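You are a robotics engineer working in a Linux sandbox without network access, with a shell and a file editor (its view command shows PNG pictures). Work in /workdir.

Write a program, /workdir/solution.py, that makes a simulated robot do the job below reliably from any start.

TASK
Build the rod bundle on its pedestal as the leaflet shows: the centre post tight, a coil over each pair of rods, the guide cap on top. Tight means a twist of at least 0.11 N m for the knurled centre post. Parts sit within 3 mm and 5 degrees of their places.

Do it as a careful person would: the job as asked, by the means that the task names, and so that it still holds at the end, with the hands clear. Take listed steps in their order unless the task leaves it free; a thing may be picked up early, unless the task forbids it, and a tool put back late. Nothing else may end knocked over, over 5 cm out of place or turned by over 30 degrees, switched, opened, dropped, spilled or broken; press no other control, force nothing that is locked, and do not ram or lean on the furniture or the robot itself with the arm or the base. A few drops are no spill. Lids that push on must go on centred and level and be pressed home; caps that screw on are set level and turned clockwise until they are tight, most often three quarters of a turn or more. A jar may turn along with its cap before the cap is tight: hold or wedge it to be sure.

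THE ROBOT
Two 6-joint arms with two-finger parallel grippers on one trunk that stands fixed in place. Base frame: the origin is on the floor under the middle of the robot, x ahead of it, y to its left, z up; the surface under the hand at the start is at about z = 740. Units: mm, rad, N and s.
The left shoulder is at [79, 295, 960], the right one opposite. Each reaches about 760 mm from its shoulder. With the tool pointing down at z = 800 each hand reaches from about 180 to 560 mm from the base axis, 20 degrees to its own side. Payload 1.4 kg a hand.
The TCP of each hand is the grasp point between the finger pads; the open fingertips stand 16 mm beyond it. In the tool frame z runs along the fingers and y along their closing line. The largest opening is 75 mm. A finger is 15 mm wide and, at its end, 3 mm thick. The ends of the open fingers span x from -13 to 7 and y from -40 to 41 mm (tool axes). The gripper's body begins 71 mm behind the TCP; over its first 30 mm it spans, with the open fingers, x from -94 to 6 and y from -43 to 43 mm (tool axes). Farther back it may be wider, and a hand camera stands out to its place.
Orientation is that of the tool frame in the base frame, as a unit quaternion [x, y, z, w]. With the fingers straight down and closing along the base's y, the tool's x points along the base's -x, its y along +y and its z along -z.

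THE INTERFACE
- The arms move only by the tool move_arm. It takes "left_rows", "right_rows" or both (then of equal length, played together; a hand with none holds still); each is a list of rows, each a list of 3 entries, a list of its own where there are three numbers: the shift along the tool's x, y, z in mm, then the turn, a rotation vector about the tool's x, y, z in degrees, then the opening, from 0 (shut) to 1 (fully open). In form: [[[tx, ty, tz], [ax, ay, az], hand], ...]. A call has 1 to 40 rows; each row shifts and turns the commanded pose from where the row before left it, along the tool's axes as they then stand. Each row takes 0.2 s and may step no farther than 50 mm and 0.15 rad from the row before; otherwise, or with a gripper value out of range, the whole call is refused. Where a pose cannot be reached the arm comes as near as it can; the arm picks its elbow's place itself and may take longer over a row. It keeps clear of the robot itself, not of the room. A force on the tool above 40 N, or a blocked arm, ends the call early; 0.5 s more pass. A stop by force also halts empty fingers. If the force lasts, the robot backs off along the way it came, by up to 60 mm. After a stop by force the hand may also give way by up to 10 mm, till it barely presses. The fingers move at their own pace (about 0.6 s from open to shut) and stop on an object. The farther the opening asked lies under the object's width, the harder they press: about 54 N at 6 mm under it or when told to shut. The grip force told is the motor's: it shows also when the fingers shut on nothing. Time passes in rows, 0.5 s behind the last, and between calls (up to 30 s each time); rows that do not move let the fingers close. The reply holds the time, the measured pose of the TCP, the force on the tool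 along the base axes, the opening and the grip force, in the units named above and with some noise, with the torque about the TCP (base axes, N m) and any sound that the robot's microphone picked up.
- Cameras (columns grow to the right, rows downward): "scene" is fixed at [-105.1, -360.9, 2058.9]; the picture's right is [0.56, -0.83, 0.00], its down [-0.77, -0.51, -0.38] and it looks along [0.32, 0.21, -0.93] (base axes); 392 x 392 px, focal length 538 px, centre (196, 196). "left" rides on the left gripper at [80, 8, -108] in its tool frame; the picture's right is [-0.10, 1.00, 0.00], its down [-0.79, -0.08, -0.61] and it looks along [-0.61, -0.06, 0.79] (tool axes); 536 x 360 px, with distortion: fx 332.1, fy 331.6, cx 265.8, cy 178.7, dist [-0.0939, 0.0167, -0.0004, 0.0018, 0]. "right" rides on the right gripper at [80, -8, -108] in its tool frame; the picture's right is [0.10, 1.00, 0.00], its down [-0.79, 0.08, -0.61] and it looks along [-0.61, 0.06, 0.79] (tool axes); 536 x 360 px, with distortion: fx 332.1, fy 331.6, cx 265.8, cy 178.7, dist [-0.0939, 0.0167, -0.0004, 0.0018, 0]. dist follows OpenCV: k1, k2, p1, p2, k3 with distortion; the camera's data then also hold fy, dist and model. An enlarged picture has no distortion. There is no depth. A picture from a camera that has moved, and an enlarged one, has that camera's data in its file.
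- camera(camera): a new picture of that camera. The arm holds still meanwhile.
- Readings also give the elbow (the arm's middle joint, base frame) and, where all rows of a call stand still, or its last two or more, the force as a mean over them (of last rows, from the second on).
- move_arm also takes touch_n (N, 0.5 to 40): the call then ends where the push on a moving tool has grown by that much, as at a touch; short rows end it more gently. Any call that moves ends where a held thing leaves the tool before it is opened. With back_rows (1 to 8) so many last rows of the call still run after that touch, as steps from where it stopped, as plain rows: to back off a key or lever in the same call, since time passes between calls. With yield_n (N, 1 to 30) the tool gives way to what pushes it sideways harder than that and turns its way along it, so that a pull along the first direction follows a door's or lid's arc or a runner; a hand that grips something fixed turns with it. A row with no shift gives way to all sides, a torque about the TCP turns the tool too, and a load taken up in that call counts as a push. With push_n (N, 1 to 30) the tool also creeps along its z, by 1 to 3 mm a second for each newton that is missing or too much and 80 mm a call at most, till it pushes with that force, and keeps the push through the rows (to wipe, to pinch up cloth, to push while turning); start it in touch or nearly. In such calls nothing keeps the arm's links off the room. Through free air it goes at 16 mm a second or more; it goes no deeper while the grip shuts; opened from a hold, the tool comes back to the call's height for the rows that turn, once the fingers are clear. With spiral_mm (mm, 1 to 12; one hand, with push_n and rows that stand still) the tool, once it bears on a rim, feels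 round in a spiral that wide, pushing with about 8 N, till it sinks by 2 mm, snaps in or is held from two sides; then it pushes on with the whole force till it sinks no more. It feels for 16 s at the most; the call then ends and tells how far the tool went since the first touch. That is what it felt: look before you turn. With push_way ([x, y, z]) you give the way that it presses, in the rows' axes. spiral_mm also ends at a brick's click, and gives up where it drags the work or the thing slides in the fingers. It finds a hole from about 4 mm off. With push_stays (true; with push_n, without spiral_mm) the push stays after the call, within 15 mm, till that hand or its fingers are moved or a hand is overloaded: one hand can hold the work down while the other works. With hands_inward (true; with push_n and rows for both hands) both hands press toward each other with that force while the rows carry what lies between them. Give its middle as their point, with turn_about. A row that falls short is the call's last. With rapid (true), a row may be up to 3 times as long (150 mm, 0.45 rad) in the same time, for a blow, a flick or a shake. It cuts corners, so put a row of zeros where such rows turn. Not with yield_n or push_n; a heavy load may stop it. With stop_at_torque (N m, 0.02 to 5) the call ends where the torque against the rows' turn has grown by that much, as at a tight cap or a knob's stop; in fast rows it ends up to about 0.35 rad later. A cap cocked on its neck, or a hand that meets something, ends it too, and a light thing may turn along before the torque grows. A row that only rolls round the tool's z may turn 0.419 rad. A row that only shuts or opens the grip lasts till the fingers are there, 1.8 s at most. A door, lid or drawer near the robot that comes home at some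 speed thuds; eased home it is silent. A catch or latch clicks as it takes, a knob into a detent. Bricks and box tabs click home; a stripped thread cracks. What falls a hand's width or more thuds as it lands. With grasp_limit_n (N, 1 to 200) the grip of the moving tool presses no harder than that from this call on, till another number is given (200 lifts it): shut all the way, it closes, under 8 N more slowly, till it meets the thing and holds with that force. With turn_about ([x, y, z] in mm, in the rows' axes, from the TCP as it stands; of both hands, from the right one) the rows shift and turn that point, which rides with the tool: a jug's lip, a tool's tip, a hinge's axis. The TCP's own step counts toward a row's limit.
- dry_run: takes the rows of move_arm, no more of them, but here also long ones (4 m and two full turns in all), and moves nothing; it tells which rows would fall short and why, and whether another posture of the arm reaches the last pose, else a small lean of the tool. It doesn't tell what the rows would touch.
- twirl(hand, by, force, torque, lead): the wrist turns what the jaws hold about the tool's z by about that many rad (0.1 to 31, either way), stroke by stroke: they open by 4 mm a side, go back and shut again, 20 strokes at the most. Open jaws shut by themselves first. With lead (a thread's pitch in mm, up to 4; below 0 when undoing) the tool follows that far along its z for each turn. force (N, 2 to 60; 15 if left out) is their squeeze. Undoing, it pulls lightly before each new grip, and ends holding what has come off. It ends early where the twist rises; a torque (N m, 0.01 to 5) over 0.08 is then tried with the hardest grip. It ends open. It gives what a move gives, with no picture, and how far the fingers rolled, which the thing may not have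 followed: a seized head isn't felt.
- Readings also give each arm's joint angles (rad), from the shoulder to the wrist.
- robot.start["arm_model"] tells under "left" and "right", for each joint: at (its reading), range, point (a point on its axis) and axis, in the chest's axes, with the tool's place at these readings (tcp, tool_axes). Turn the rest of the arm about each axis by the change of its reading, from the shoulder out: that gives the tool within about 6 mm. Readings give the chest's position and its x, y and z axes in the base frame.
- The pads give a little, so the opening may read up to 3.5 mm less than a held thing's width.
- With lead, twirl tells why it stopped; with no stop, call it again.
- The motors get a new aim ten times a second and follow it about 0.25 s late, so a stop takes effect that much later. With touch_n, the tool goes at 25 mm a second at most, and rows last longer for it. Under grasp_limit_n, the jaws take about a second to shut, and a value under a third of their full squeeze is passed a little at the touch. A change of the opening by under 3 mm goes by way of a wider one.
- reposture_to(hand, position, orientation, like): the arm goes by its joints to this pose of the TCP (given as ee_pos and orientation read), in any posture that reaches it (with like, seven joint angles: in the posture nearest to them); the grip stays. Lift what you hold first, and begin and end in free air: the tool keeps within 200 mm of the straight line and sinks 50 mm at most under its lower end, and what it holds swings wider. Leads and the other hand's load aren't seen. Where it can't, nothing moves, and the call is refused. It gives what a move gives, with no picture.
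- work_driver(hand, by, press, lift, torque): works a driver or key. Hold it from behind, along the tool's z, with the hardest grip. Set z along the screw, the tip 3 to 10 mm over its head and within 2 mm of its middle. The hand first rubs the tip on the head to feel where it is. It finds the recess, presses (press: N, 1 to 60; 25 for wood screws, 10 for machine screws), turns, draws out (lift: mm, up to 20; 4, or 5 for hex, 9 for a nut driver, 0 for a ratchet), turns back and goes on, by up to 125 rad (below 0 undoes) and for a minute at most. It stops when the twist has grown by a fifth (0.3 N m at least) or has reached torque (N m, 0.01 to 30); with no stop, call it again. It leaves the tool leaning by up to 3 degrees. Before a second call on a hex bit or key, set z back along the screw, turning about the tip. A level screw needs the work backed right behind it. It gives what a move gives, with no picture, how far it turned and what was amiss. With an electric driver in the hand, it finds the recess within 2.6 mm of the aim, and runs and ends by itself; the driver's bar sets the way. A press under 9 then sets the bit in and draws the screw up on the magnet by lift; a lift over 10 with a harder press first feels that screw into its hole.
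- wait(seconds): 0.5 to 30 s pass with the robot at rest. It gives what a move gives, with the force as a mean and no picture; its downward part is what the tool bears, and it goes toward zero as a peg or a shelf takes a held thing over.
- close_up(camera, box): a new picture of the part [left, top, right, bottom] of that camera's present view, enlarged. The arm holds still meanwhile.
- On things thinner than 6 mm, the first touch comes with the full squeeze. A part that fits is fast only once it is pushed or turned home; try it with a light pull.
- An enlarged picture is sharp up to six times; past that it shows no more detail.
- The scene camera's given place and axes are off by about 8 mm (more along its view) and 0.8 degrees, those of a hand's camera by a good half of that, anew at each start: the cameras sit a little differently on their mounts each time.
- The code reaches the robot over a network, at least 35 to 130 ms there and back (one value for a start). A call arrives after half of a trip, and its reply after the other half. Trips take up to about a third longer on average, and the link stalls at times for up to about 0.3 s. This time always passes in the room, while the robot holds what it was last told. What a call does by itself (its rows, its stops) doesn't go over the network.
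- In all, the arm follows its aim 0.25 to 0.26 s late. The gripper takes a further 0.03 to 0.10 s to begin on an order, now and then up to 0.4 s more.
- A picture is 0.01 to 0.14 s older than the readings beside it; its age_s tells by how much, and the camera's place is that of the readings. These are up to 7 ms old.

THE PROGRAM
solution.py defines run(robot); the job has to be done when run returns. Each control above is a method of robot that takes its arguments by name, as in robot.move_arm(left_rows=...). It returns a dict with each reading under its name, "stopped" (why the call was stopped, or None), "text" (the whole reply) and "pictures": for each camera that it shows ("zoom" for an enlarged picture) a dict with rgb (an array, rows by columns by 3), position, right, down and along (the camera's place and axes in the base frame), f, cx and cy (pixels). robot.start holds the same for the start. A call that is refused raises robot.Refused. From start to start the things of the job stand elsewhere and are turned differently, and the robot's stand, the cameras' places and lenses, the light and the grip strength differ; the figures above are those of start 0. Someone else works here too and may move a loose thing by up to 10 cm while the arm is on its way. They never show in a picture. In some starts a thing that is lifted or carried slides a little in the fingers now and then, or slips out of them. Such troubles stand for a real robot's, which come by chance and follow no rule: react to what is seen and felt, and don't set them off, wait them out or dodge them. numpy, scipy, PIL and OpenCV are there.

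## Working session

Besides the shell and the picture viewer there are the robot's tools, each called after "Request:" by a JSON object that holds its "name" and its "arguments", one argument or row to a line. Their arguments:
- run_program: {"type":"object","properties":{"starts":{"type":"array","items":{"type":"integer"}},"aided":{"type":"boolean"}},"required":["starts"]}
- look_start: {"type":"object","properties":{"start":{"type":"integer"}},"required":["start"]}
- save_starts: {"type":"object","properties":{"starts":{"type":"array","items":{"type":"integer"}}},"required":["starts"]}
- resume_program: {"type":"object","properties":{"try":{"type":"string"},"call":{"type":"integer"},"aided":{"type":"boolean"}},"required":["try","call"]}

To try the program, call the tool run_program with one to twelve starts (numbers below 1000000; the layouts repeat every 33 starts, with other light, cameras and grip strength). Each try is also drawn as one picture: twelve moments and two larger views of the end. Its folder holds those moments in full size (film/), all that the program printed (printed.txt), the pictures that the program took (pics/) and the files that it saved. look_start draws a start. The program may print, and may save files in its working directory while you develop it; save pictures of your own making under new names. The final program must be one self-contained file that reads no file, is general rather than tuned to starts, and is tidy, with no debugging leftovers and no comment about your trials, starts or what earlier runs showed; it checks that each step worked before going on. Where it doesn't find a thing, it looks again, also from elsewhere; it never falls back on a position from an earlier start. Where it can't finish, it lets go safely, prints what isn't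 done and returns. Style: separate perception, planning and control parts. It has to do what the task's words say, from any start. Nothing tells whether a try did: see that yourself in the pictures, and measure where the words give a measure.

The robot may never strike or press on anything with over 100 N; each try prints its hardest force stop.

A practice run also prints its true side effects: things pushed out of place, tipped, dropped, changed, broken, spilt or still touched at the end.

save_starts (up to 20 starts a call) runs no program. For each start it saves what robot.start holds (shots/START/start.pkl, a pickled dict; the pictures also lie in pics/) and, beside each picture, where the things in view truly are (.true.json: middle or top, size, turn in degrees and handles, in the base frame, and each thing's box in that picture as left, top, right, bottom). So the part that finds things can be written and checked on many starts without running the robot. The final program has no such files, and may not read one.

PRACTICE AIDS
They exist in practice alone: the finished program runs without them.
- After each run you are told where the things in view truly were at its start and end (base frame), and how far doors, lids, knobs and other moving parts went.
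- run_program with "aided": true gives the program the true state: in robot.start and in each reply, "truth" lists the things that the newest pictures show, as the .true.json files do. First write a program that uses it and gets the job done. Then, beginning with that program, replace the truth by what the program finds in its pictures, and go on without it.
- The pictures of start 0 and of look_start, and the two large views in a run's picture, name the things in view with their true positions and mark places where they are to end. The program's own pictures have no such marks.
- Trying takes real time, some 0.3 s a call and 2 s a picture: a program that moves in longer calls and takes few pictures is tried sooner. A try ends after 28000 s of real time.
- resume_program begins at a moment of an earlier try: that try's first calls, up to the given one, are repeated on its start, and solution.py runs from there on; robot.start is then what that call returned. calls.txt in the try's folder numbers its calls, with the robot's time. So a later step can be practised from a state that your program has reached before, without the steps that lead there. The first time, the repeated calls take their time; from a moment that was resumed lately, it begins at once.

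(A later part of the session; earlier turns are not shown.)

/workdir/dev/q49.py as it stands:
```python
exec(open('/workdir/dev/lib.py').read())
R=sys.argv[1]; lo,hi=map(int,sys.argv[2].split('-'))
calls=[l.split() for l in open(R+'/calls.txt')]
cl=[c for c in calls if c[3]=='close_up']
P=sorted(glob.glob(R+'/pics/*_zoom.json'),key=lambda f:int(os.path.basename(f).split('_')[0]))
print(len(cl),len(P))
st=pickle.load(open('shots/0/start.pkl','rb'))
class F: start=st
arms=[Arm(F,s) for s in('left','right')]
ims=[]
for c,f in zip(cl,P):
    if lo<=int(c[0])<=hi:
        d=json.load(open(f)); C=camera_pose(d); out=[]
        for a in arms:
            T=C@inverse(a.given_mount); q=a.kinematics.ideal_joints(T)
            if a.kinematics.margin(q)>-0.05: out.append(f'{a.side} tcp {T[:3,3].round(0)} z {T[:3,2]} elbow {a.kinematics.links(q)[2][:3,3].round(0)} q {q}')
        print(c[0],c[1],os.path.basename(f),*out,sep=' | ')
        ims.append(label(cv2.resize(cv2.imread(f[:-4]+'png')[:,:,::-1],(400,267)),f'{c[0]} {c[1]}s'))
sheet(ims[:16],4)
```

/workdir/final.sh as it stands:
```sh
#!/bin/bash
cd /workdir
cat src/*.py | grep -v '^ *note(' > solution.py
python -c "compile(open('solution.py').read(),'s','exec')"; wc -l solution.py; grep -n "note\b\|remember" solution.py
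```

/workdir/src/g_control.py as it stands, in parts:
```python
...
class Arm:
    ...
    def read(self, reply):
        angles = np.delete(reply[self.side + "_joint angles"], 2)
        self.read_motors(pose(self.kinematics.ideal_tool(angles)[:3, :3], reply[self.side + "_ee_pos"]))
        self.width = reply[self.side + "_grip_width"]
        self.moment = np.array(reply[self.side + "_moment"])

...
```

Request:
{"name": "run_program", "arguments": {
  "starts": [165,168,171,174,177,180,183,186,189,192,195,202],
  "aided": true
}}

```text
start 165: the program ran to its end; ended at 406 s after 202 calls; force stops 0; side effects: none; picture: runs/051_start165/film.png
truly, at the start (base frame, mm): rod collar middle [233.0, -294.0, 772.0], turned -3.0 degrees; blue-tipped rod middle [386.0, 212.0, 810.0], turned -90.0 degrees; blue-tipped rod middle [386.0, 174.0, 810.0], turned -90.0 degrees; blue-tipped rod middle [386.0, 136.0, 810.0], turned -90.0 degrees; blue-tipped rod middle [386.0, 98.0, 810.0], turned -90.0 degrees; blue-tipped rod middle [430.0, 212.0, 810.0], turned -90.0 degrees; blue-tipped rod middle [430.0, 174.0, 810.0], turned -90.0 degrees; blue-tipped rod middle [430.0, 136.0, 810.0], turned -90.0 degrees; blue-tipped rod middle [430.0, 98.0, 810.0], turned -90.0 degrees; tied copper coil middle [251.0, 206.0, 757.0], turned -172.0 degrees; tied copper coil middle [271.0, -23.0, 757.0], turned 6.0 degrees; tied copper coil middle [391.0, 296.0, 757.0], turned -88.0 degrees; tied copper coil middle [331.0, 234.0, 765.0], turned 180.0 degrees; guide cap middle [424.0, -371.0, 765.0], turned 78.0 degrees; knurled centre post middle [421.0, -153.0, 765.0], turned -65.0 degrees; setting pedestal middle [380.0, -60.0, 761.0], turned -90.0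 degrees
truly, at the end (base frame, mm): rod collar middle [335.0, -80.0, 805.0], turned -73.0 degrees; blue-tipped rod middle [386.0, 212.0, 810.0], turned -90.0 degrees; blue-tipped rod middle [386.0, 174.0, 810.0], turned -90.0 degrees; blue-tipped rod middle [386.0, 136.0, 810.0], turned -90.0 degrees; blue-tipped rod middle [386.0, 98.0, 810.0], turned -90.0 degrees; blue-tipped rod middle [430.0, 212.0, 810.0], turned -90.0 degrees; blue-tipped rod middle [430.0, 174.0, 810.0], turned -90.0 degrees; blue-tipped rod middle [430.0, 136.0, 810.0], turned -90.0 degrees; blue-tipped rod middle [430.0, 98.0, 810.0], turned -90.0 degrees; tied copper coil middle [251.0, 206.0, 757.0], turned -172.0 degrees; tied copper coil middle [271.0, -23.0, 757.0], turned 6.0 degrees; tied copper coil middle [391.0, 296.0, 757.0], turned -88.0 degrees; tied copper coil middle [331.0, 234.0, 765.0], turned 180.0 degrees; guide cap middle [424.0, -371.0, 765.0], turned 78.0 degrees; knurled centre post middle [279.0, -140.0, 751.0], turned -148.0 degrees; collar board middle [406.0, -294.0, 749.0], turned -90.0 degrees
Setback: the collar isn't seen where it was
Setback: the collar isn't seen where it was
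Setback: the collar isn't seen where it was
Setback: the collar isn't seen where it was
Setback: the collar isn't seen where it was
Setback: the collar isn't seen where it was
Setback: the collar isn't seen where it was
Setback: the collar isn't seen where it was
Setback: the collar isn't seen where it was
Stopped: the collar isn't seen where it was.  Not done: fitting the post, fitting the rods, fitting the coils, fitting the cap, the last check.

start 168: the program ran to its end; ended at 872 s after 495 calls; force stops 0; side effects: none; picture: runs/051_start168/film.png
truly, at the start (base frame, mm): rod collar middle [315.0, -217.0, 780.0], turned 12.0 degrees; blue-tipped rod middle [386.0, 312.0, 810.0], turned -90.0 degrees; blue-tipped rod middle [386.0, 274.0, 810.0], turned -90.0 degrees; blue-tipped rod middle [386.0, 236.0, 810.0], turned -90.0 degrees; blue-tipped rod middle [386.0, 198.0, 810.0], turned -90.0 degrees; blue-tipped rod middle [430.0, 312.0, 810.0], turned -90.0 degrees; blue-tipped rod middle [430.0, 274.0, 810.0], turned -90.0 degrees; blue-tipped rod middle [430.0, 236.0, 810.0], turned -90.0 degrees; blue-tipped rod middle [430.0, 198.0, 810.0], turned -90.0 degrees; tied copper coil middle [410.0, 385.0, 750.0], turned -70.0 degrees; tied copper coil middle [296.0, 483.0, 757.0], turned 168.0 degrees; tied copper coil middle [363.0, 461.0, 757.0], turned -59.0 degrees; tied copper coil middle [217.0, -63.0, 757.0], turned 149.0 degrees; guide cap middle [479.0, -259.0, 765.0], turned -85.0 degrees; knurled centre post middle [215.0, 108.0, 772.0], turned -113.0 degrees; setting pedestal middle [380.0, 40.0, 761.0], turned -90.0 degrees
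truly, at the end (base frame, mm): rod collar middle [380.0, 40.0, 805.0], turned 89.0 degrees; blue-tipped rod middle [352.0, 50.0, 846.0], turned 178.0 degrees; blue-tipped rod middle [371.0, 68.0, 846.0], turned -2.0 degrees; blue-tipped rod middle [409.0, 50.0, 846.0], turned -104.0 degrees; blue-tipped rod middle [408.0, 30.0, 846.0], turned -77.0 degrees; blue-tipped rod middle [352.0, 31.0, 846.0], turned -135.0 degrees; blue-tipped rod middle [390.0, 68.0, 846.0], turned -1.0 degrees; blue-tipped rod middle [370.0, 12.0, 846.0], turned -16.0 degrees; blue-tipped rod middle [390.0, 12.0, 846.0], turned -44.0 degrees; tied copper coil middle [350.0, 40.0, 823.0], turned -179.0 degrees; tied copper coil middle [407.0, 41.0, 823.0], turned 180.0 degrees; tied copper coil middle [378.0, 12.0, 823.0], turned 90.0 degrees; guide cap middle [380.0, 41.0, 907.0], turned -90.0 degrees; rod board middle [380.0, 255.0, 753.0], turned -90.0 degrees; collar board middle [391.0, -191.0, 749.0], turned -85.0 degrees; setting pedestal middle [380.0, 40.0, 761.0], turned -90.0 degrees
Setback: the coil isn't seen where it was
Setback: the coil isn't where it was
The rod bundle is built.

start 171: the program ran to its end; ended at 1059 s after 563 calls; force stops 0; side effects: none; picture: runs/051_start171/film.png
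truly, at the start (base frame, mm): rod collar middle [321.0, -264.0, 772.0], turned 101.0 degrees; blue-tipped rod middle [486.0, 162.0, 810.0], turned -90.0 degrees; blue-tipped rod middle [486.0, 124.0, 810.0], turned -90.0 degrees; blue-tipped rod middle [486.0, 86.0, 810.0], turned -90.0 degrees; blue-tipped rod middle [486.0, 48.0, 810.0], turned -90.0 degrees; blue-tipped rod middle [530.0, 162.0, 810.0], turned -90.0 degrees; blue-tipped rod middle [530.0, 124.0, 810.0], turned -90.0 degrees; blue-tipped rod middle [530.0, 86.0, 810.0], turned -90.0 degrees; blue-tipped rod middle [530.0, 48.0, 810.0], turned -90.0 degrees; tied copper coil middle [306.0, 9.0, 757.0], turned 79.0 degrees; tied copper coil middle [347.0, 168.0, 757.0], turned 136.0 degrees; tied copper coil middle [320.0, 106.0, 757.0], turned -107.0 degrees; tied copper coil middle [599.0, 174.0, 757.0], turned -168.0 degrees; guide cap middle [536.0, -365.0, 765.0], turned 21.0 degrees; knurled centre post middle [298.0, -95.0, 772.0], turned 71.0 degrees; setting pedestal middle [480.0, -110.0, 761.0], turned -90.0 degrees
truly, at the end (base frame, mm): rod collar middle [480.0, -110.0, 805.0], turned 179.0 degrees; blue-tipped rod middle [508.0, -100.0, 846.0], turned -102.0 degrees; blue-tipped rod middle [470.0, -138.0, 846.0], turned -102.0 degrees; blue-tipped rod middle [489.0, -138.0, 846.0], turned -80.0 degrees; blue-tipped rod middle [508.0, -120.0, 846.0], turned -35.0 degrees; blue-tipped rod middle [490.0, -81.0, 846.0], turned -46.0 degrees; blue-tipped rod middle [451.0, -119.0, 846.0], turned -45.0 degrees; blue-tipped rod middle [470.0, -81.0, 846.0], turned 1.0 degrees; blue-tipped rod middle [452.0, -100.0, 846.0], turned -36.0 degrees; tied copper coil middle [506.0,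 -110.0, 823.0], turned -1.0 degrees; tied copper coil middle [480.0, -137.0, 823.0], turned 91.0 degrees; tied copper coil middle [479.0, -81.0, 823.0], turned -90.0 degrees; tied copper coil middle [451.0, -111.0, 823.0], turned 180.0 degrees; guide cap middle [480.0, -109.0, 907.0], turned 89.0 degrees; knurled centre post middle [480.0, -110.0, 858.0], turned -5.0 degrees; collar board middle [480.0, -325.0, 749.0], turned -90.0 degrees
Setback: the rod isn't seen where it was
The rod bundle is built.

start 174: the program ran to its end; ended at 859 s after 470 calls; force stops 0; side effects: none; picture: runs/051_start174/film.png
truly, at the start (base frame, mm): rod collar middle [328.0, -245.0, 772.0], turned 65.0 degrees; blue-tipped rod middle [486.0, 262.0, 810.0], turned -90.0 degrees; blue-tipped rod middle [486.0, 224.0, 810.0], turned -90.0 degrees; blue-tipped rod middle [486.0, 186.0, 810.0], turned -90.0 degrees; blue-tipped rod middle [486.0, 148.0, 810.0], turned -90.0 degrees; blue-tipped rod middle [530.0, 262.0, 810.0], turned -90.0 degrees; blue-tipped rod middle [530.0, 224.0, 810.0], turned -90.0 degrees; blue-tipped rod middle [530.0, 186.0, 810.0], turned -90.0 degrees; blue-tipped rod middle [530.0, 148.0, 810.0], turned -90.0 degrees; tied copper coil middle [386.0, 370.0, 757.0], turned -161.0 degrees; tied copper coil middle [311.0, 57.0, 757.0], turned 147.0 degrees; tied copper coil middle [655.0, 336.0, 757.0], turned 65.0 degrees; tied copper coil middle [515.0, 334.0, 750.0], turned -84.0 degrees; guide cap middle [538.0, -347.0, 765.0], turned 159.0 degrees; knurled centre post middle [462.0, -159.0, 780.0], turned 156.0 degrees; rod board middle [480.0, 205.0, 753.0], turned -90.0 degrees
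truly, at the end (base frame, mm): rod collar middle [480.0, -10.0, 805.0], turned -1.0 degrees; blue-tipped rod middle [508.0, -20.0, 846.0], turned -81.0 degrees; blue-tipped rod middle [489.0, -38.0, 846.0], turned -13.0 degrees; blue-tipped rod middle [451.0, -20.0, 846.0], turned -139.0 degrees; blue-tipped rod middle [490.0, 18.0, 846.0], turned -57.0 degrees; blue-tipped rod middle [508.0, -1.0, 846.0], turned -103.0 degrees; blue-tipped rod middle [470.0, -38.0, 846.0], turned -3.0 degrees; blue-tipped rod middle [451.0, 0.0, 846.0], turned -91.0 degrees; blue-tipped rod middle [470.0, 18.0, 846.0], turned -14.0 degrees; tied copper coil middle [509.0, -9.0, 823.0], turned 178.0 degrees; tied copper coil middle [479.0, -39.0, 823.0], turned 90.0 degrees; tied copper coil middle [480.0, 19.0, 823.0], turned 89.0 degrees; tied copper coil middle [450.0, -9.0, 823.0], turned 179.0 degrees; guide cap middle [479.0, -11.0, 907.0], turned 180.0 degrees; knurled centre post middle [480.0, -10.0, 858.0], turned -175.0 degrees; rod board middle [480.0, 205.0, 753.0], turned -90.0 degrees
The rod bundle is built.

start 177: the program ran to its end; ended at 1559 s after 987 calls; force stops 0; side effects: none; picture: runs/051_start177/film.png
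truly, at the start (base frame, mm): rod collar middle [321.0, -191.0, 775.0], turned 68.0 degrees; blue-tipped rod middle [436.0, 262.0, 810.0], turned -90.0 degrees; blue-tipped rod middle [436.0, 224.0, 810.0], turned -90.0 degrees; blue-tipped rod middle [436.0, 186.0, 810.0], turned -90.0 degrees; blue-tipped rod middle [436.0, 148.0, 810.0], turned -90.0 degrees; blue-tipped rod middle [480.0, 262.0, 810.0], turned -90.0 degrees; blue-tipped rod middle [480.0, 224.0, 810.0], turned -90.0 degrees; blue-tipped rod middle [480.0, 186.0, 810.0], turned -90.0 degrees; blue-tipped rod middle [480.0, 148.0, 810.0], turned -90.0 degrees; tied copper coil middle [529.0, 235.0, 762.0], turned 76.0 degrees; tied copper coil middle [274.0, 217.0, 757.0], turned 155.0 degrees; tied copper coil middle [347.0, 367.0, 757.0], turned -97.0 degrees; tied copper coil middle [254.0, -62.0, 757.0], turned 57.0 degrees; guide cap middle [499.0, -339.0, 763.0], turned 47.0 degrees; knurled centre post middle [528.0, -125.0, 772.0], turned 124.0 degrees; rod board middle [430.0, 205.0, 753.0], turned -90.0 degrees
truly, at the end (base frame, mm): rod collar middle [430.0, -10.0, 805.0], turned 0.0 degrees; blue-tipped rod middle [401.0, -19.0, 846.0], turned 88.0 degrees; blue-tipped rod middle [439.0, 19.0, 846.0], turned -57.0 degrees; blue-tipped rod middle [458.0, 0.0, 846.0], turned 179.0 degrees; blue-tipped rod middle [458.0, -20.0, 846.0], turned -56.0 degrees; blue-tipped rod middle [420.0, 19.0, 846.0], turned 31.0 degrees; blue-tipped rod middle [402.0, 0.0, 846.0], turned -167.0 degrees; blue-tipped rod middle [420.0, -38.0, 846.0], turned -45.0 degrees; blue-tipped rod middle [440.0, -38.0, 846.0], turned -25.0 degrees; tied copper coil middle [429.0, -37.0, 823.0], turned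 90.0 degrees; tied copper coil middle [456.0, -9.0, 823.0], turned -179.0 degrees; tied copper coil middle [428.0, 17.0, 823.0], turned -90.0 degrees; tied copper coil middle [402.0, -9.0, 823.0], turned 179.0 degrees; guide cap middle [429.0, -9.0, 907.0], turned 90.0 degrees; knurled centre post middle [430.0, -10.0, 858.0], turned 106.0 degrees; rod board middle [430.0, 205.0, 753.0], turned -90.0 degrees
Setback: the rod can't be brought to its place
Setback: the rod can't be brought to its place
Setback: the rod can't be brought to its place
Setback: the rod can't be brought to its place
Setback: the rod can't be brought to its place
Setback: stopped in row 1 (left hand): the held thing left the tool; the commanded pose is now the measured one
The rod bundle is built.

start 180: the program ran to its end; ended at 858 s after 467 calls; force stops 0; side effects: none; picture: runs/051_start180/film.png
truly, at the start (base frame, mm): rod collar middle [365.0, -195.0, 781.0], turned -30.0 degrees; blue-tipped rod middle [374.0, 254.0, 810.0], turned -91.0 degrees; blue-tipped rod middle [373.0, 216.0, 810.0], turned -91.0 degrees; blue-tipped rod middle [372.0, 178.0, 810.0], turned -91.0 degrees; blue-tipped rod middle [372.0, 140.0, 810.0], turned -91.0 degrees; blue-tipped rod middle [418.0, 253.0, 810.0], turned -91.0 degrees; blue-tipped rod middle [417.0, 215.0, 810.0], turned -91.0 degrees; blue-tipped rod middle [416.0, 177.0, 810.0], turned -91.0 degrees; blue-tipped rod middle [416.0, 139.0, 810.0], turned -91.0 degrees; tied copper coil middle [235.0, 41.0, 757.0], turned -106.0 degrees; tied copper coil middle [221.0, 124.0, 757.0], turned 30.0 degrees; tied copper coil middle [498.0, 375.0, 757.0], turned -129.0 degrees; tied copper coil middle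 [393.0, 361.0, 757.0], turned 6.0 degrees; guide cap middle [516.0, -321.0, 762.0], turned -176.0 degrees; knurled centre post middle [473.0, -191.0, 780.0], turned 147.0 degrees; rod board middle [367.0, 198.0, 753.0], turned -91.0 degrees
truly, at the end (base frame, mm): rod collar middle [380.0, -10.0, 805.0], turned -91.0 degrees; blue-tipped rod middle [352.0, 0.0, 846.0], turned -169.0 degrees; blue-tipped rod middle [371.0, 19.0, 846.0], turned -4.0 degrees; blue-tipped rod middle [408.0, -1.0, 846.0], turned -99.0 degrees; blue-tipped rod middle [408.0, -20.0, 846.0], turned -79.0 degrees; blue-tipped rod middle [351.0, -19.0, 846.0], turned -138.0 degrees; blue-tipped rod middle [390.0, 18.0, 846.0], turned -78.0 degrees; blue-tipped rod middle [370.0, -38.0, 846.0], turned -4.0 degrees; blue-tipped rod middle [389.0, -39.0, 846.0], turned -34.0 degrees; tied copper coil middle [381.0, 20.0, 823.0], turned -89.0 degrees; tied copper coil middle [351.0, -12.0, 823.0], turned -1.0 degrees; tied copper coil middle [406.0, -10.0, 823.0], turned 179.0 degrees; tied copper coil middle [380.0, -37.0, 823.0], turned -89.0 degrees; guide cap middle [380.0, -10.0, 907.0], turned 180.0 degrees; knurled centre post middle [380.0, -10.0, 858.0], turned 116.0 degrees; rod board middle [367.0, 198.0, 753.0], turned -91.0 degrees
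The rod bundle is built.

start 183: the program ran to its end; ended at 957 s after 515 calls; force stops 0; side effects: none; picture: runs/051_start183/film.png
truly, at the start (base frame, mm): rod collar middle [480.0, -264.0, 780.0], turned -169.0 degrees; blue-tipped rod middle [416.0, 254.0, 810.0], turned -86.0 degrees; blue-tipped rod middle [419.0, 216.0, 810.0], turned -86.0 degrees; blue-tipped rod middle [421.0, 178.0, 810.0], turned -86.0 degrees; blue-tipped rod middle [424.0, 140.0, 810.0], turned -86.0 degrees; blue-tipped rod middle [460.0, 257.0, 810.0], turned -86.0 degrees; blue-tipped rod middle [463.0, 219.0, 810.0], turned -86.0 degrees; blue-tipped rod middle [465.0, 181.0, 810.0], turned -86.0 degrees; blue-tipped rod middle [468.0, 143.0, 810.0], turned -86.0 degrees; tied copper coil middle [530.0, 94.0, 750.0], turned 130.0 degrees; tied copper coil middle [676.0, 248.0, 757.0], turned 180.0 degrees; tied copper coil middle [376.0, 459.0, 757.0], turned 46.0 degrees; tied copper coil middle [467.0, 323.0, 750.0], turned -90.0 degrees; guide cap middle [281.0, -239.0, 757.0], turned -56.0 degrees; knurled centre post middle [303.0, -19.0, 772.0], turned 95.0 degrees; setting pedestal middle [430.0, -10.0, 761.0], turned -90.0 degrees
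truly, at the end (base frame, mm): rod collar middle [430.0, -10.0, 805.0], turned 179.0 degrees; blue-tipped rod middle [402.0, 0.0, 846.0], turned -155.0 degrees; blue-tipped rod middle [440.0, 18.0, 846.0], turned -56.0 degrees; blue-tipped rod middle [459.0, 0.0, 846.0], turned -32.0 degrees; blue-tipped rod middle [458.0, -20.0, 846.0], turned -57.0 degrees; blue-tipped rod middle [421.0, 18.0, 846.0], turned -80.0 degrees; blue-tipped rod middle [402.0, -19.0, 846.0], turned -57.0 degrees; blue-tipped rod middle [420.0, -38.0, 846.0], turned -76.0 degrees; blue-tipped rod middle [440.0, -38.0, 846.0], turned -36.0 degrees; tied copper coil middle [403.0, -10.0, 823.0], turned 0.0 degrees; tied copper coil middle [429.0, -39.0, 823.0], turned 90.0 degrees; tied copper coil middle [459.0, -10.0, 823.0], turned 0.0 degrees; tied copper coil middle [429.0, 16.0, 823.0], turned -88.0 degrees; guide cap middle [430.0, -10.0, 907.0], turned -89.0 degrees; knurled centre post middle [430.0, -10.0, 858.0], turned -12.0 degrees; rod board middle [416.0, 194.0, 753.0], turned -86.0 degrees
The rod bundle is built.

start 186: the program ran to its end; ended at 941 s after 497 calls; force stops 0; side effects: none; picture: runs/051_start186/film.png
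truly, at the start (base frame, mm): rod collar middle [325.0, -366.0, 772.0], turned -23.0 degrees; blue-tipped rod middle [486.0, 212.0, 810.0], turned -90.0 degrees; blue-tipped rod middle [486.0, 174.0, 810.0], turned -90.0 degrees; blue-tipped rod middle [486.0, 136.0, 810.0], turned -90.0 degrees; blue-tipped rod middle [486.0, 98.0, 810.0], turned -90.0 degrees; blue-tipped rod middle [530.0, 212.0, 810.0], turned -90.0 degrees; blue-tipped rod middle [530.0, 174.0, 810.0], turned -90.0 degrees; blue-tipped rod middle [530.0, 136.0, 810.0], turned -90.0 degrees; blue-tipped rod middle [530.0, 98.0, 810.0], turned -90.0 degrees; tied copper coil middle [553.0, 301.0, 757.0], turned 84.0 degrees; tied copper coil middle [536.0, 358.0, 757.0], turned 92.0 degrees; tied copper coil middle [342.0, 223.0, 757.0], turned -31.0 degrees; tied copper coil middle [446.0, 240.0, 765.0], turned 31.0 degrees; guide cap middle [588.0, -358.0, 764.0], turned -132.0 degrees; knurled centre post middle [508.0, -154.0, 766.0], turned -19.0 degrees; setting pedestal middle [480.0, -60.0, 761.0], turned -90.0 degrees
truly, at the end (base frame, mm): rod collar middle [480.0, -60.0, 805.0], turned 90.0 degrees; blue-tipped rod middle [508.0, -50.0, 846.0], turned -106.0 degrees; blue-tipped rod middle [470.0, -88.0, 846.0], turned -92.0 degrees; blue-tipped rod middle [490.0, -88.0, 846.0], turned -121.0 degrees; blue-tipped rod middle [508.0, -69.0, 846.0], turned -46.0 degrees; blue-tipped rod middle [470.0, -31.0, 846.0], turned -12.0 degrees; blue-tipped rod middle [452.0, -50.0, 846.0], turned -94.0 degrees; blue-tipped rod middle [490.0, -31.0, 846.0], turned -46.0 degrees; blue-tipped rod middle [452.0, -69.0, 846.0], turned -136.0 degrees; tied copper coil middle [479.0, -30.0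, 823.0], turned -90.0 degrees; tied copper coil middle [480.0, -87.0, 823.0], turned -89.0 degrees; tied copper coil middle [508.0, -60.0, 823.0], turned 1.0 degrees; tied copper coil middle [453.0, -60.0, 823.0], turned 0.0 degrees; guide cap middle [480.0, -58.0, 907.0], turned -90.0 degrees; knurled centre post middle [480.0, -60.0, 858.0], turned -124.0 degrees; collar board middle [499.0, -290.0, 749.0], turned -92.0 degrees
Setback: the rack isn't seen clearly
Setback: the coil isn't seen where it was
Setback: stopped in row 1 (left hand): the held thing left the tool; the commanded pose is now the measured one
The rod bundle is built.

start 189: the program ran to its end; ended at 866 s after 469 calls; force stops 0; side effects: none; picture: runs/051_start189/film.png
truly, at the start (base frame, mm): rod collar middle [508.0, -323.0, 780.0], turned -131.0 degrees; blue-tipped rod middle [436.0, 262.0, 810.0], turned -90.0 degrees; blue-tipped rod middle [436.0, 224.0, 810.0], turned -90.0 degrees; blue-tipped rod middle [436.0, 186.0, 810.0], turned -90.0 degrees; blue-tipped rod middle [436.0, 148.0, 810.0], turned -90.0 degrees; blue-tipped rod middle [480.0, 262.0, 810.0], turned -90.0 degrees; blue-tipped rod middle [480.0, 224.0, 810.0], turned -90.0 degrees; blue-tipped rod middle [480.0, 186.0, 810.0], turned -90.0 degrees; blue-tipped rod middle [480.0, 148.0, 810.0], turned -90.0 degrees; tied copper coil middle [543.0, 188.0, 750.0], turned -174.0 degrees; tied copper coil middle [390.0, 437.0, 757.0], turned 105.0 degrees; tied copper coil middle [318.0, 203.0, 757.0], turned -83.0 degrees; tied copper coil middle [317.0, 112.0, 757.0], turned -21.0 degrees; guide cap middle [287.0, -163.0, 757.0], turned 2.0 degrees; knurled centre post middle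 [473.0, -161.0, 780.0], turned 177.0 degrees; setting pedestal middle [430.0, -10.0, 761.0], turned -90.0 degrees
truly, at the end (base frame, mm): rod collar middle [430.0, -10.0, 805.0], turned -91.0 degrees; blue-tipped rod middle [402.0, -19.0, 846.0], turned -135.0 degrees; blue-tipped rod middle [441.0, 18.0, 846.0], turned -57.0 degrees; blue-tipped rod middle [459.0, -1.0, 846.0], turned -105.0 degrees; blue-tipped rod middle [458.0, -21.0, 846.0], turned -81.0 degrees; blue-tipped rod middle [402.0, 0.0, 846.0], turned 179.0 degrees; blue-tipped rod middle [421.0, 18.0, 846.0], turned -15.0 degrees; blue-tipped rod middle [420.0, -38.0, 846.0], turned -16.0 degrees; blue-tipped rod middle [439.0, -39.0, 846.0], turned -46.0 degrees; tied copper coil middle [401.0, -11.0, 823.0], turned 179.0 degrees; tied copper coil middle [431.0, 19.0, 823.0], turned 90.0 degrees; tied copper coil middle [458.0, -11.0, 823.0], turned -1.0 degrees; tied copper coil middle [429.0, -39.0, 823.0], turned -88.0 degrees; guide cap middle [431.0, -10.0, 907.0], turned -1.0 degrees; knurled centre post middle [430.0, -10.0, 858.0], turned 157.0 degrees; rod board middle [430.0, 205.0, 753.0], turned -90.0 degrees
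The rod bundle is built.

start 192: the program ran to its end; ended at 827 s after 440 calls; force stops 0; side effects: none; picture: runs/051_start192/film.png
truly, at the start (base frame, mm): rod collar middle [241.0, -468.0, 772.0], turned -162.0 degrees; blue-tipped rod middle [386.0, 112.0, 810.0], turned -90.0 degrees; blue-tipped rod middle [386.0, 74.0, 810.0], turned -90.0 degrees; blue-tipped rod middle [386.0, 36.0, 810.0], turned -90.0 degrees; blue-tipped rod middle [386.0, -2.0, 810.0], turned -90.0 degrees; blue-tipped rod middle [430.0, 112.0, 810.0], turned -90.0 degrees; blue-tipped rod middle [430.0, 74.0, 810.0], turned -90.0 degrees; blue-tipped rod middle [430.0, 36.0, 810.0], turned -90.0 degrees; blue-tipped rod middle [430.0, -2.0, 810.0], turned -90.0 degrees; tied copper coil middle [513.0, 254.0, 757.0], turned 92.0 degrees; tied copper coil middle [496.0, 198.0, 757.0], turned -78.0 degrees; tied copper coil middle [262.0, -153.0, 757.0], turned 81.0 degrees; tied copper coil middle [221.0, 57.0, 757.0], turned 146.0 degrees; guide cap middle [411.0, -500.0, 765.0], turned -97.0 degrees; knurled centre post middle [327.0, -298.0, 780.0], turned 38.0 degrees; setting pedestal middle [380.0, -160.0, 761.0], turned -90.0 degrees
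truly, at the end (base frame, mm): rod collar middle [380.0, -160.0, 805.0], turned 179.0 degrees; blue-tipped rod middle [390.0, -132.0, 846.0], turned -142.0 degrees; blue-tipped rod middle [409.0, -150.0, 846.0], turned -61.0 degrees; blue-tipped rod middle [409.0, -170.0, 846.0], turned -168.0 degrees; blue-tipped rod middle [390.0, -188.0, 846.0], turned -168.0 degrees; blue-tipped rod middle [371.0, -131.0, 846.0], turned -140.0 degrees; blue-tipped rod middle [352.0, -150.0, 846.0], turned 176.0 degrees; blue-tipped rod middle [352.0, -169.0, 846.0], turned -77.0 degrees; blue-tipped rod middle [370.0, -188.0, 846.0], turned 175.0 degrees; tied copper coil middle [350.0, -161.0, 823.0], turned -2.0 degrees; tied copper coil middle [381.0, -133.0, 823.0], turned -90.0 degrees; tied copper coil middle [409.0, -159.0, 823.0], turned -1.0 degrees; tied copper coil middle [379.0, -187.0, 823.0], turned 90.0 degrees; guide cap middle [381.0, -159.0, 907.0], turned 0.0 degrees; knurled centre post middle [380.0, -160.0, 858.0], turned 123.0 degrees; collar board middle [383.0, -396.0, 749.0], turned -91.0 degrees
Setback: the coil isn't seen where it was
The rod bundle is built.

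start 195: the program ran to its end; ended at 823 s after 455 calls; force stops 0; side effects: none; picture: runs/051_start195/film.png
truly, at the start (base frame, mm): rod collar middle [457.0, -342.0, 780.0], turned 119.0 degrees; blue-tipped rod middle [486.0, 112.0, 810.0], turned -90.0 degrees; blue-tipped rod middle [486.0, 74.0, 810.0], turned -90.0 degrees; blue-tipped rod middle [486.0, 36.0, 810.0], turned -90.0 degrees; blue-tipped rod middle [486.0, -2.0, 810.0], turned -90.0 degrees; blue-tipped rod middle [530.0, 112.0, 810.0], turned -90.0 degrees; blue-tipped rod middle [530.0, 74.0, 810.0], turned -90.0 degrees; blue-tipped rod middle [530.0, 36.0, 810.0], turned -90.0 degrees; blue-tipped rod middle [530.0, -2.0, 810.0], turned -90.0 degrees; tied copper coil middle [333.0, 145.0, 757.0], turned 137.0 degrees; tied copper coil middle [384.0, -36.0, 762.0], turned 116.0 degrees; tied copper coil middle [575.0, 91.0, 762.0], turned 57.0 degrees; tied copper coil middle [425.0, 207.0, 757.0], turned -53.0 degrees; guide cap middle [494.0, -535.0, 761.0], turned 95.0 degrees; knurled centre post middle [367.0, -480.0, 772.0], turned 15.0 degrees; setting pedestal middle [480.0, -160.0, 761.0], turned -90.0 degrees
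truly, at the end (base frame, mm): rod collar middle [480.0, -160.0, 805.0], turned 179.0 degrees; blue-tipped rod middle [451.0, -169.0, 846.0], turned -147.0 degrees; blue-tipped rod middle [508.0, -150.0, 846.0], turned -134.0 degrees; blue-tipped rod middle [508.0, -170.0, 846.0], turned -103.0 degrees; blue-tipped rod middle [489.0, -188.0, 846.0], turned -89.0 degrees; blue-tipped rod middle [451.0, -150.0, 846.0], turned -103.0 degrees; blue-tipped rod middle [470.0, -131.0, 846.0], turned -168.0 degrees; blue-tipped rod middle [490.0, -132.0, 846.0], turned 149.0 degrees; blue-tipped rod middle [470.0, -188.0, 846.0], turned -105.0 degrees; tied copper coil middle [508.0, -159.0, 823.0], turned 0.0 degrees; tied copper coil middle [451.0, -159.0, 823.0], turned 1.0 degrees; tied copper coil middle [480.0, -132.0, 823.0], turned 90.0 degrees; tied copper coil middle [479.0, -187.0, 823.0], turned -90.0 degrees; guide cap middle [478.0, -160.0, 907.0], turned -180.0 degrees; knurled centre post middle [480.0, -160.0, 858.0], turned 90.0 degrees; collar board middle [503.0, -401.0, 749.0], turned -89.0 degrees
The rod bundle is built.

start 202: the program ran to its end; ended at 1140 s after 569 calls; force stops 0; side effects: none; picture: runs/051_start202/film.png
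truly, at the start (base frame, mm): rod collar middle [277.0, -281.0, 780.0], turned -21.0 degrees; blue-tipped rod middle [386.0, 212.0, 810.0], turned -90.0 degrees; blue-tipped rod middle [386.0, 174.0, 810.0], turned -90.0 degrees; blue-tipped rod middle [386.0, 136.0, 810.0], turned -90.0 degrees; blue-tipped rod middle [386.0, 98.0, 810.0], turned -90.0 degrees; blue-tipped rod middle [430.0, 212.0, 810.0], turned -90.0 degrees; blue-tipped rod middle [430.0, 174.0, 810.0], turned -90.0 degrees; blue-tipped rod middle [430.0, 136.0, 810.0], turned -90.0 degrees; blue-tipped rod middle [430.0, 98.0, 810.0], turned -90.0 degrees; tied copper coil middle [193.0, 129.0, 757.0], turned -138.0 degrees; tied copper coil middle [299.0, 124.0, 765.0], turned -48.0 degrees; tied copper coil middle [224.0, -136.0, 757.0], turned 9.0 degrees; tied copper coil middle [450.0, 272.0, 761.0], turned 180.0 degrees; guide cap middle [525.0, -413.0, 757.0], turned 31.0 degrees; setting pedestal middle [380.0, -60.0, 761.0], turned -90.0 degrees; rod board middle [380.0, 155.0, 753.0], turned -90.0 degrees
truly, at the end (base frame, mm): rod collar middle [380.0, -60.0, 805.0], turned -91.0 degrees; blue-tipped rod middle [371.0, -32.0, 846.0], turned -81.0 degrees; blue-tipped rod middle [351.0, -70.0, 846.0], turned -57.0 degrees; blue-tipped rod middle [370.0, -89.0, 846.0], turned -34.0 degrees; blue-tipped rod middle [389.0, -89.0, 846.0], turned -152.0 degrees; blue-tipped rod middle [352.0, -50.0, 846.0], turned 179.0 degrees; blue-tipped rod middle [390.0, -32.0, 846.0], turned -47.0 degrees; blue-tipped rod middle [408.0, -51.0, 846.0], turned -92.0 degrees; blue-tipped rod middle [408.0, -70.0, 846.0], turned -80.0 degrees; tied copper coil middle [352.0, -59.0, 823.0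], turned -177.0 degrees; tied copper coil middle [408.0, -60.0, 823.0], turned -180.0 degrees; tied copper coil middle [380.0, -34.0, 823.0], turned -89.0 degrees; tied copper coil middle [379.0, -90.0, 823.0], turned 89.0 degrees; guide cap middle [380.0, -61.0, 907.0], turned 89.0 degrees; knurled centre post middle [380.0, -60.0, 858.0], turned 76.0 degrees; collar board middle [361.0, -272.0, 749.0], turned -97.0 degrees
Setback: the coil had to be pushed clear
The rod bundle is built.
```

```bash
cd /workdir; cmp solution.py final_v3.py | head -1; ls runs/051_start165; grep -v " tip: \|arrived" runs/051_start165/notes.txt | cut -c1-160 | sed -n 1,140p
```

```text
calls.txt
film
film.png
pics
printed.txt
solution.pycmp: final_v3.py: No such file or directory
grep: runs/051_start165/notes.txt: No such file or directory
```

```bash
cd /workdir && cmp solution.py runs/051_start165/solution.py && cp solution.py final_v3.py; echo "true" >> final.sh; sed -n 50,202p runs/051_start165/calls.txt | awk '{printf "%s:%s:%s ", $1,$2,substr($4,1,1)}'; echo; python dev/q49.py runs/051_start165 54-110 | cut -c1-230
```

```text
50:88.0:m 51:88.1:c 52:90.5:m 53:90.6:c 54:98.8:m 55:101.0:m 56:101.0:c 57:107.5:m 58:107.5:c 59:108.4:m 60:109.5:m 61:110.9:m 62:111.7:m 63:112.6:m 64:113.4:m 65:114.4:m 66:115.2:m 67:116.7:m 68:119.0:m 69:123.0:m 70:123.0:c 71:125.2:m 72:125.9:m 73:126.7:m 74:128.0:m 75:129.6:m 76:129.6:c 77:134.5:m 78:138.8:m 79:138.8:c 80:154.1:m 81:158.0:m 82:158.1:c 83:159.5:m 84:160.7:m 85:162.0:m 86:162.8:m 87:163.6:m 88:164.6:m 89:165.3:m 90:166.9:m 91:178.4:m 92:178.4:c 93:180.5:m 94:180.7:c 95:183.0:m 96:183.1:c 97:185.6:m 98:185.7:c 99:188.0:m 100:188.1:c 101:190.4:m 102:190.4:c 103:192.7:m 104:192.8:c 105:195.0:m 106:195.2:c 107:197.4:m 108:197.5:c 109:199.8:m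 110:199.8:c 111:201.1:m 112:202.1:m 113:202.1:c 114:204.2:m 115:204.2:c 116:205.3:m 117:205.3:c 118:207.8:m 119:207.9:c 120:209.0:m 121:225.4:m 122:225.4:c 123:227.9:m 124:228.0:c 125:230.2:m 126:230.3:c 127:232.6:m 128:232.6:c 129:234.9:m 130:235.0:c 131:237.2:m 132:237.3:c 133:239.6:m 134:239.6:c 135:241.9:m 136:242.0:c 137:244.3:m 138:244.3:c 139:246.6:m 140:246.7:c 141:248.0:m 142:249.0:m 143:249.1:c 144:251.1:m 145:251.2:c 146:252.2:m 147:252.2:c 148:253.3:m 149:269.2:m 150:269.2:c 151:270.3:m 152:279.5:m 153:283.9:m 154:283.9:c 155:285.0:m 156:302.3:m 157:304.1:m 158:304.1:c 159:306.2:m 160:306.3:c 161:308.5:m 162:308.6:c 163:310.9:m 164:310.9:c 165:313.2:m 166:313.3:c 167:315.5:m 168:315.6:c 169:318.0:m 170:318.0:c 171:320.3:m 172:320.4:c 173:322.7:m 174:322.8:c 175:325.4:m 176:325.4:c 177:326.3:m 178:326.3:c 179:327.4:m 180:336.1:m 181:340.6:m 182:340.7:c 183:342.8:m 184:342.8:c 185:344.0:m 186:352.5:m 187:356.9:m 188:357.0:c 189:358.1:m 190:369.1:m 191:369.1:c 192:371.4:m 193:371.4:c 194:372.5:m 195:389.4:m 196:392.2:m 197:392.2:c 198:398.2:m 199:400.6:m 200:401.5:m 201:403.1:m 202:405.9:m 
76 76
56 | 101.0 | 070_zoom.json | right tcp [ 255. -224.  892.] z [ 0.22 -0.11 -0.97] elbow [   8. -318. 1213.] q [ 0.33 -0.29  2.41  0.84  1.74  1.11]
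58 | 107.5 | 073_zoom.json | right tcp [ 237. -290.  842.] z [ 0.08  0.   -1.  ] elbow [  43. -303. 1221.] q [ 0.2  -0.14  2.53  0.68  1.58 -0.57]
70 | 123.0 | 087_zoom.json | left tcp [381. -45. 862.] z [ 0.08  0.07 -0.99] elbow [ 238.  104. 1059.] q [0.83 1.18 0.45 1.5  1.67 0.28] | right tcp [380. -44. 862.] z [ 0.08  0.07 -0.99] elbow [ 192. -216. 1186.] q [0.56 0.54 1.6
76 | 129.6 | 094_zoom.json | right tcp [374. -54. 871.] z [ 0.04  0.04 -1.  ] elbow [ 191. -219. 1187.] q [0.55 0.53 1.58 0.97 1.55 1.29]
79 | 138.8 | 098_zoom.json | left tcp [ 371. -137.  872.] z [ 0.36 -0.22 -0.91] elbow [ 188.  112. 1124.] q [0.97 0.9  0.97 0.87 1.75 0.44] | right tcp [ 370. -136.  872.] z [ 0.36 -0.22 -0.91] elbow [ 132. -256. 1216.] q [0.56 0.
82 | 158.1 | 102_zoom.json | right tcp [ 431. -153.  816.] z [ 0.06  0.34 -0.94] elbow [ 204. -247. 1188.] q [ 0.35  0.53  1.81  0.62  1.27 -1.2 ]
92 | 178.4 | 114_zoom.json | right tcp [377. -60. 894.] z [ 0.02  0.99 -0.15] elbow [ 169. -271. 1207.] q [ 0.26  0.36  2.43 -0.71  0.32 -0.64]
94 | 180.7 | 116_zoom.json | right tcp [374. -64. 869.] z [ 0.02  0.99 -0.17] elbow [ 185. -267. 1200.] q [ 0.26  0.43  2.44 -0.73  0.32 -0.69]
96 | 183.1 | 118_zoom.json | right tcp [372. -62. 869.] z [ 0.01  0.99 -0.17] elbow [ 186. -267. 1200.] q [ 0.26  0.43  2.45 -0.74  0.32 -0.69]
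98 | 185.7 | 120_zoom.json | right tcp [372. -63. 869.] z [ 0.01  0.99 -0.17] elbow [ 184. -267. 1201.] q [ 0.26  0.42  2.45 -0.72  0.31 -0.7 ]
100 | 188.1 | 123_zoom.json | right tcp [373. -64. 869.] z [ 0.01  0.99 -0.17] elbow [ 186. -267. 1200.] q [ 0.25  0.43  2.44 -0.72  0.31 -0.71]
102 | 190.4 | 125_zoom.json | right tcp [372. -65. 869.] z [ 0.01  0.99 -0.17] elbow [ 185. -268. 1200.] q [ 0.25  0.43  2.44 -0.72  0.31 -0.7 ]
104 | 192.8 | 127_zoom.json | right tcp [372. -65. 869.] z [ 0.02  0.99 -0.17] elbow [ 185. -268. 1200.] q [ 0.25  0.43  2.46 -0.75  0.32 -0.69]
106 | 195.2 | 129_zoom.json | right tcp [374. -65. 869.] z [ 0.01  0.99 -0.17] elbow [ 186. -268. 1200.] q [ 0.25  0.43  2.44 -0.72  0.31 -0.7 ]
108 | 197.5 | 131_zoom.json | right tcp [370. -63. 869.] z [ 0.01  0.99 -0.17] elbow [ 184. -267. 1201.] q [ 0.26  0.42  2.45 -0.73  0.32 -0.7 ]
110 | 199.8 | 134_zoom.json | right tcp [373. -68. 869.] z [ 0.02  0.99 -0.17] elbow [ 184. -269. 1201.] q [ 0.25  0.42  2.45 -0.73  0.31 -0.71]
```

View /workdir/v/a.png

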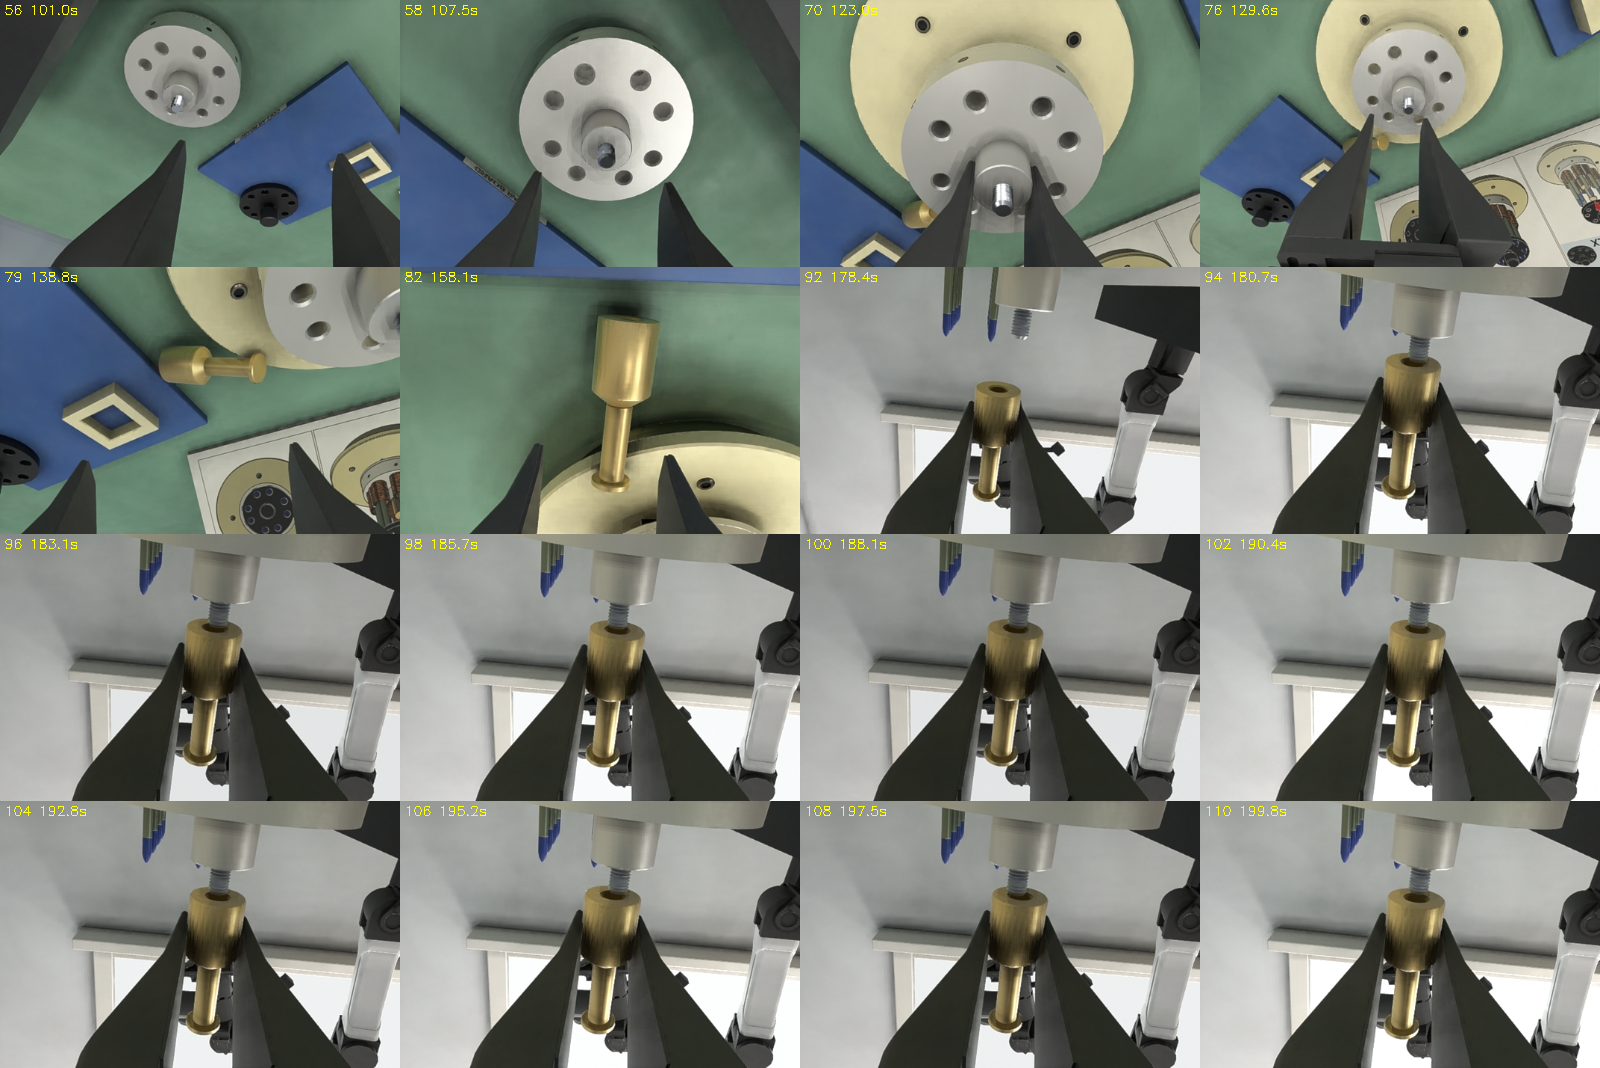

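```bash
cd /workdir && python - <<'EOF'
import re
s=open('dev/q49.py').read()
s=s.replace("lo,hi=map(int,sys.argv[2].split('-'))","want=set(map(int,sys.argv[2].split(',')))").replace("if lo<=int(c[0])<=hi:","if int(c[0]) in want:").replace("for a in arms:","for a in arms[int(sys.argv[3]):int(sys.argv[3])+1]:")
open('dev/q56.py','w').write(s)
EOF
python dev/q56.py runs/051_start165 113,115,117,119,122,124,130,140,143,145,147,150,154,158,176,178 1 | cut -c1-200
```

```text
76 76
113 | 202.1 | 137_zoom.json | right tcp [376. -62. 896.] z [ 0.01  0.98 -0.18] elbow [ 161. -273. 1210.] q [ 0.26  0.32  2.41 -0.58  0.32 -0.72]
115 | 204.2 | 139_zoom.json | right tcp [373. -61. 869.] z [ 0.01  0.98 -0.17] elbow [ 184. -266. 1201.] q [ 0.27  0.42  2.44 -0.71  0.32 -0.74]
117 | 205.3 | 141_zoom.json | right tcp [370. -61. 862.] z [-0.01  0.99 -0.17] elbow [ 192. -264. 1197.] q [ 0.27  0.46  2.45 -0.75  0.31 -0.73]
119 | 207.9 | 143_zoom.json | right tcp [378. -65. 869.] z [ 0.03  0.98 -0.17] elbow [ 186. -268. 1200.] q [ 0.25  0.43  2.44 -0.74  0.33 -0.71]
122 | 225.4 | 147_zoom.json | right tcp [349. -52. 877.] z [ 0.96  0.02 -0.27] elbow [ 104. -224. 1215.] q [ 1.05  0.26  2.59 -0.78  2.54  0.4 ]
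124 | 228.0 | 149_zoom.json | right tcp [359. -50. 874.] z [ 0.98  0.02 -0.21] elbow [ 117. -204. 1208.] q [ 1.04  0.35  2.6  -1.    2.56  0.37]
130 | 235.0 | 155_zoom.json | right tcp [358. -51. 874.] z [ 0.98  0.03 -0.2 ] elbow [ 117. -204. 1208.] q [ 1.04  0.35  2.62 -1.04  2.55  0.36]
140 | 246.7 | 166_zoom.json | right tcp [358. -50. 873.] z [ 0.98  0.03 -0.2 ] elbow [ 117. -204. 1208.] q [ 1.04  0.35  2.61 -1.03  2.54  0.36]
143 | 249.1 | 169_zoom.json | right tcp [358. -47. 898.] z [ 0.98  0.03 -0.2 ] elbow [ 103. -227. 1216.] q [ 1.04  0.25  2.59 -0.89  2.55  0.36]
145 | 251.2 | 172_zoom.json | right tcp [358. -46. 873.] z [ 0.98  0.02 -0.19] elbow [ 119. -198. 1205.] q [ 1.05  0.38  2.59 -1.04  2.57  0.34]
147 | 252.2 | 174_zoom.json | right tcp [359. -46. 873.] z [ 0.98  0.02 -0.18] elbow [ 121. -195. 1204.] q [ 1.05  0.4   2.6  -1.08  2.57  0.34]
150 | 269.2 | 178_zoom.json | right tcp [367. -66. 879.] z [ 0.26  0.93 -0.26] elbow [ 143. -271. 1215.] q [ 0.33  0.26  2.61 -0.87  0.65 -0.43]
154 | 283.9 | 183_zoom.json | right tcp [387. -58. 892.] z [-0.22  0.93 -0.29] elbow [ 201. -261. 1192.] q [ 0.27  0.5   1.89  0.64  0.29 -1.66]
158 | 304.1 | 188_zoom.json | right tcp [356. -40. 893.] z [ 0.94 -0.19 -0.27] elbow [ 104. -215. 1213.] q [ 1.09  0.29  2.32 -0.26  2.76  0.82]
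176 | 325.4 | 207_zoom.json | right tcp [351. -44. 867.] z [ 0.95 -0.21 -0.22] elbow [ 114. -191. 1204.] q [ 1.11  0.39  2.37 -0.43  2.82  0.79]
178 | 326.3 | 209_zoom.json | right tcp [351. -45. 861.] z [ 0.95 -0.22 -0.22] elbow [ 116. -187. 1202.] q [ 1.11  0.41  2.37 -0.44  2.82  0.79]
```

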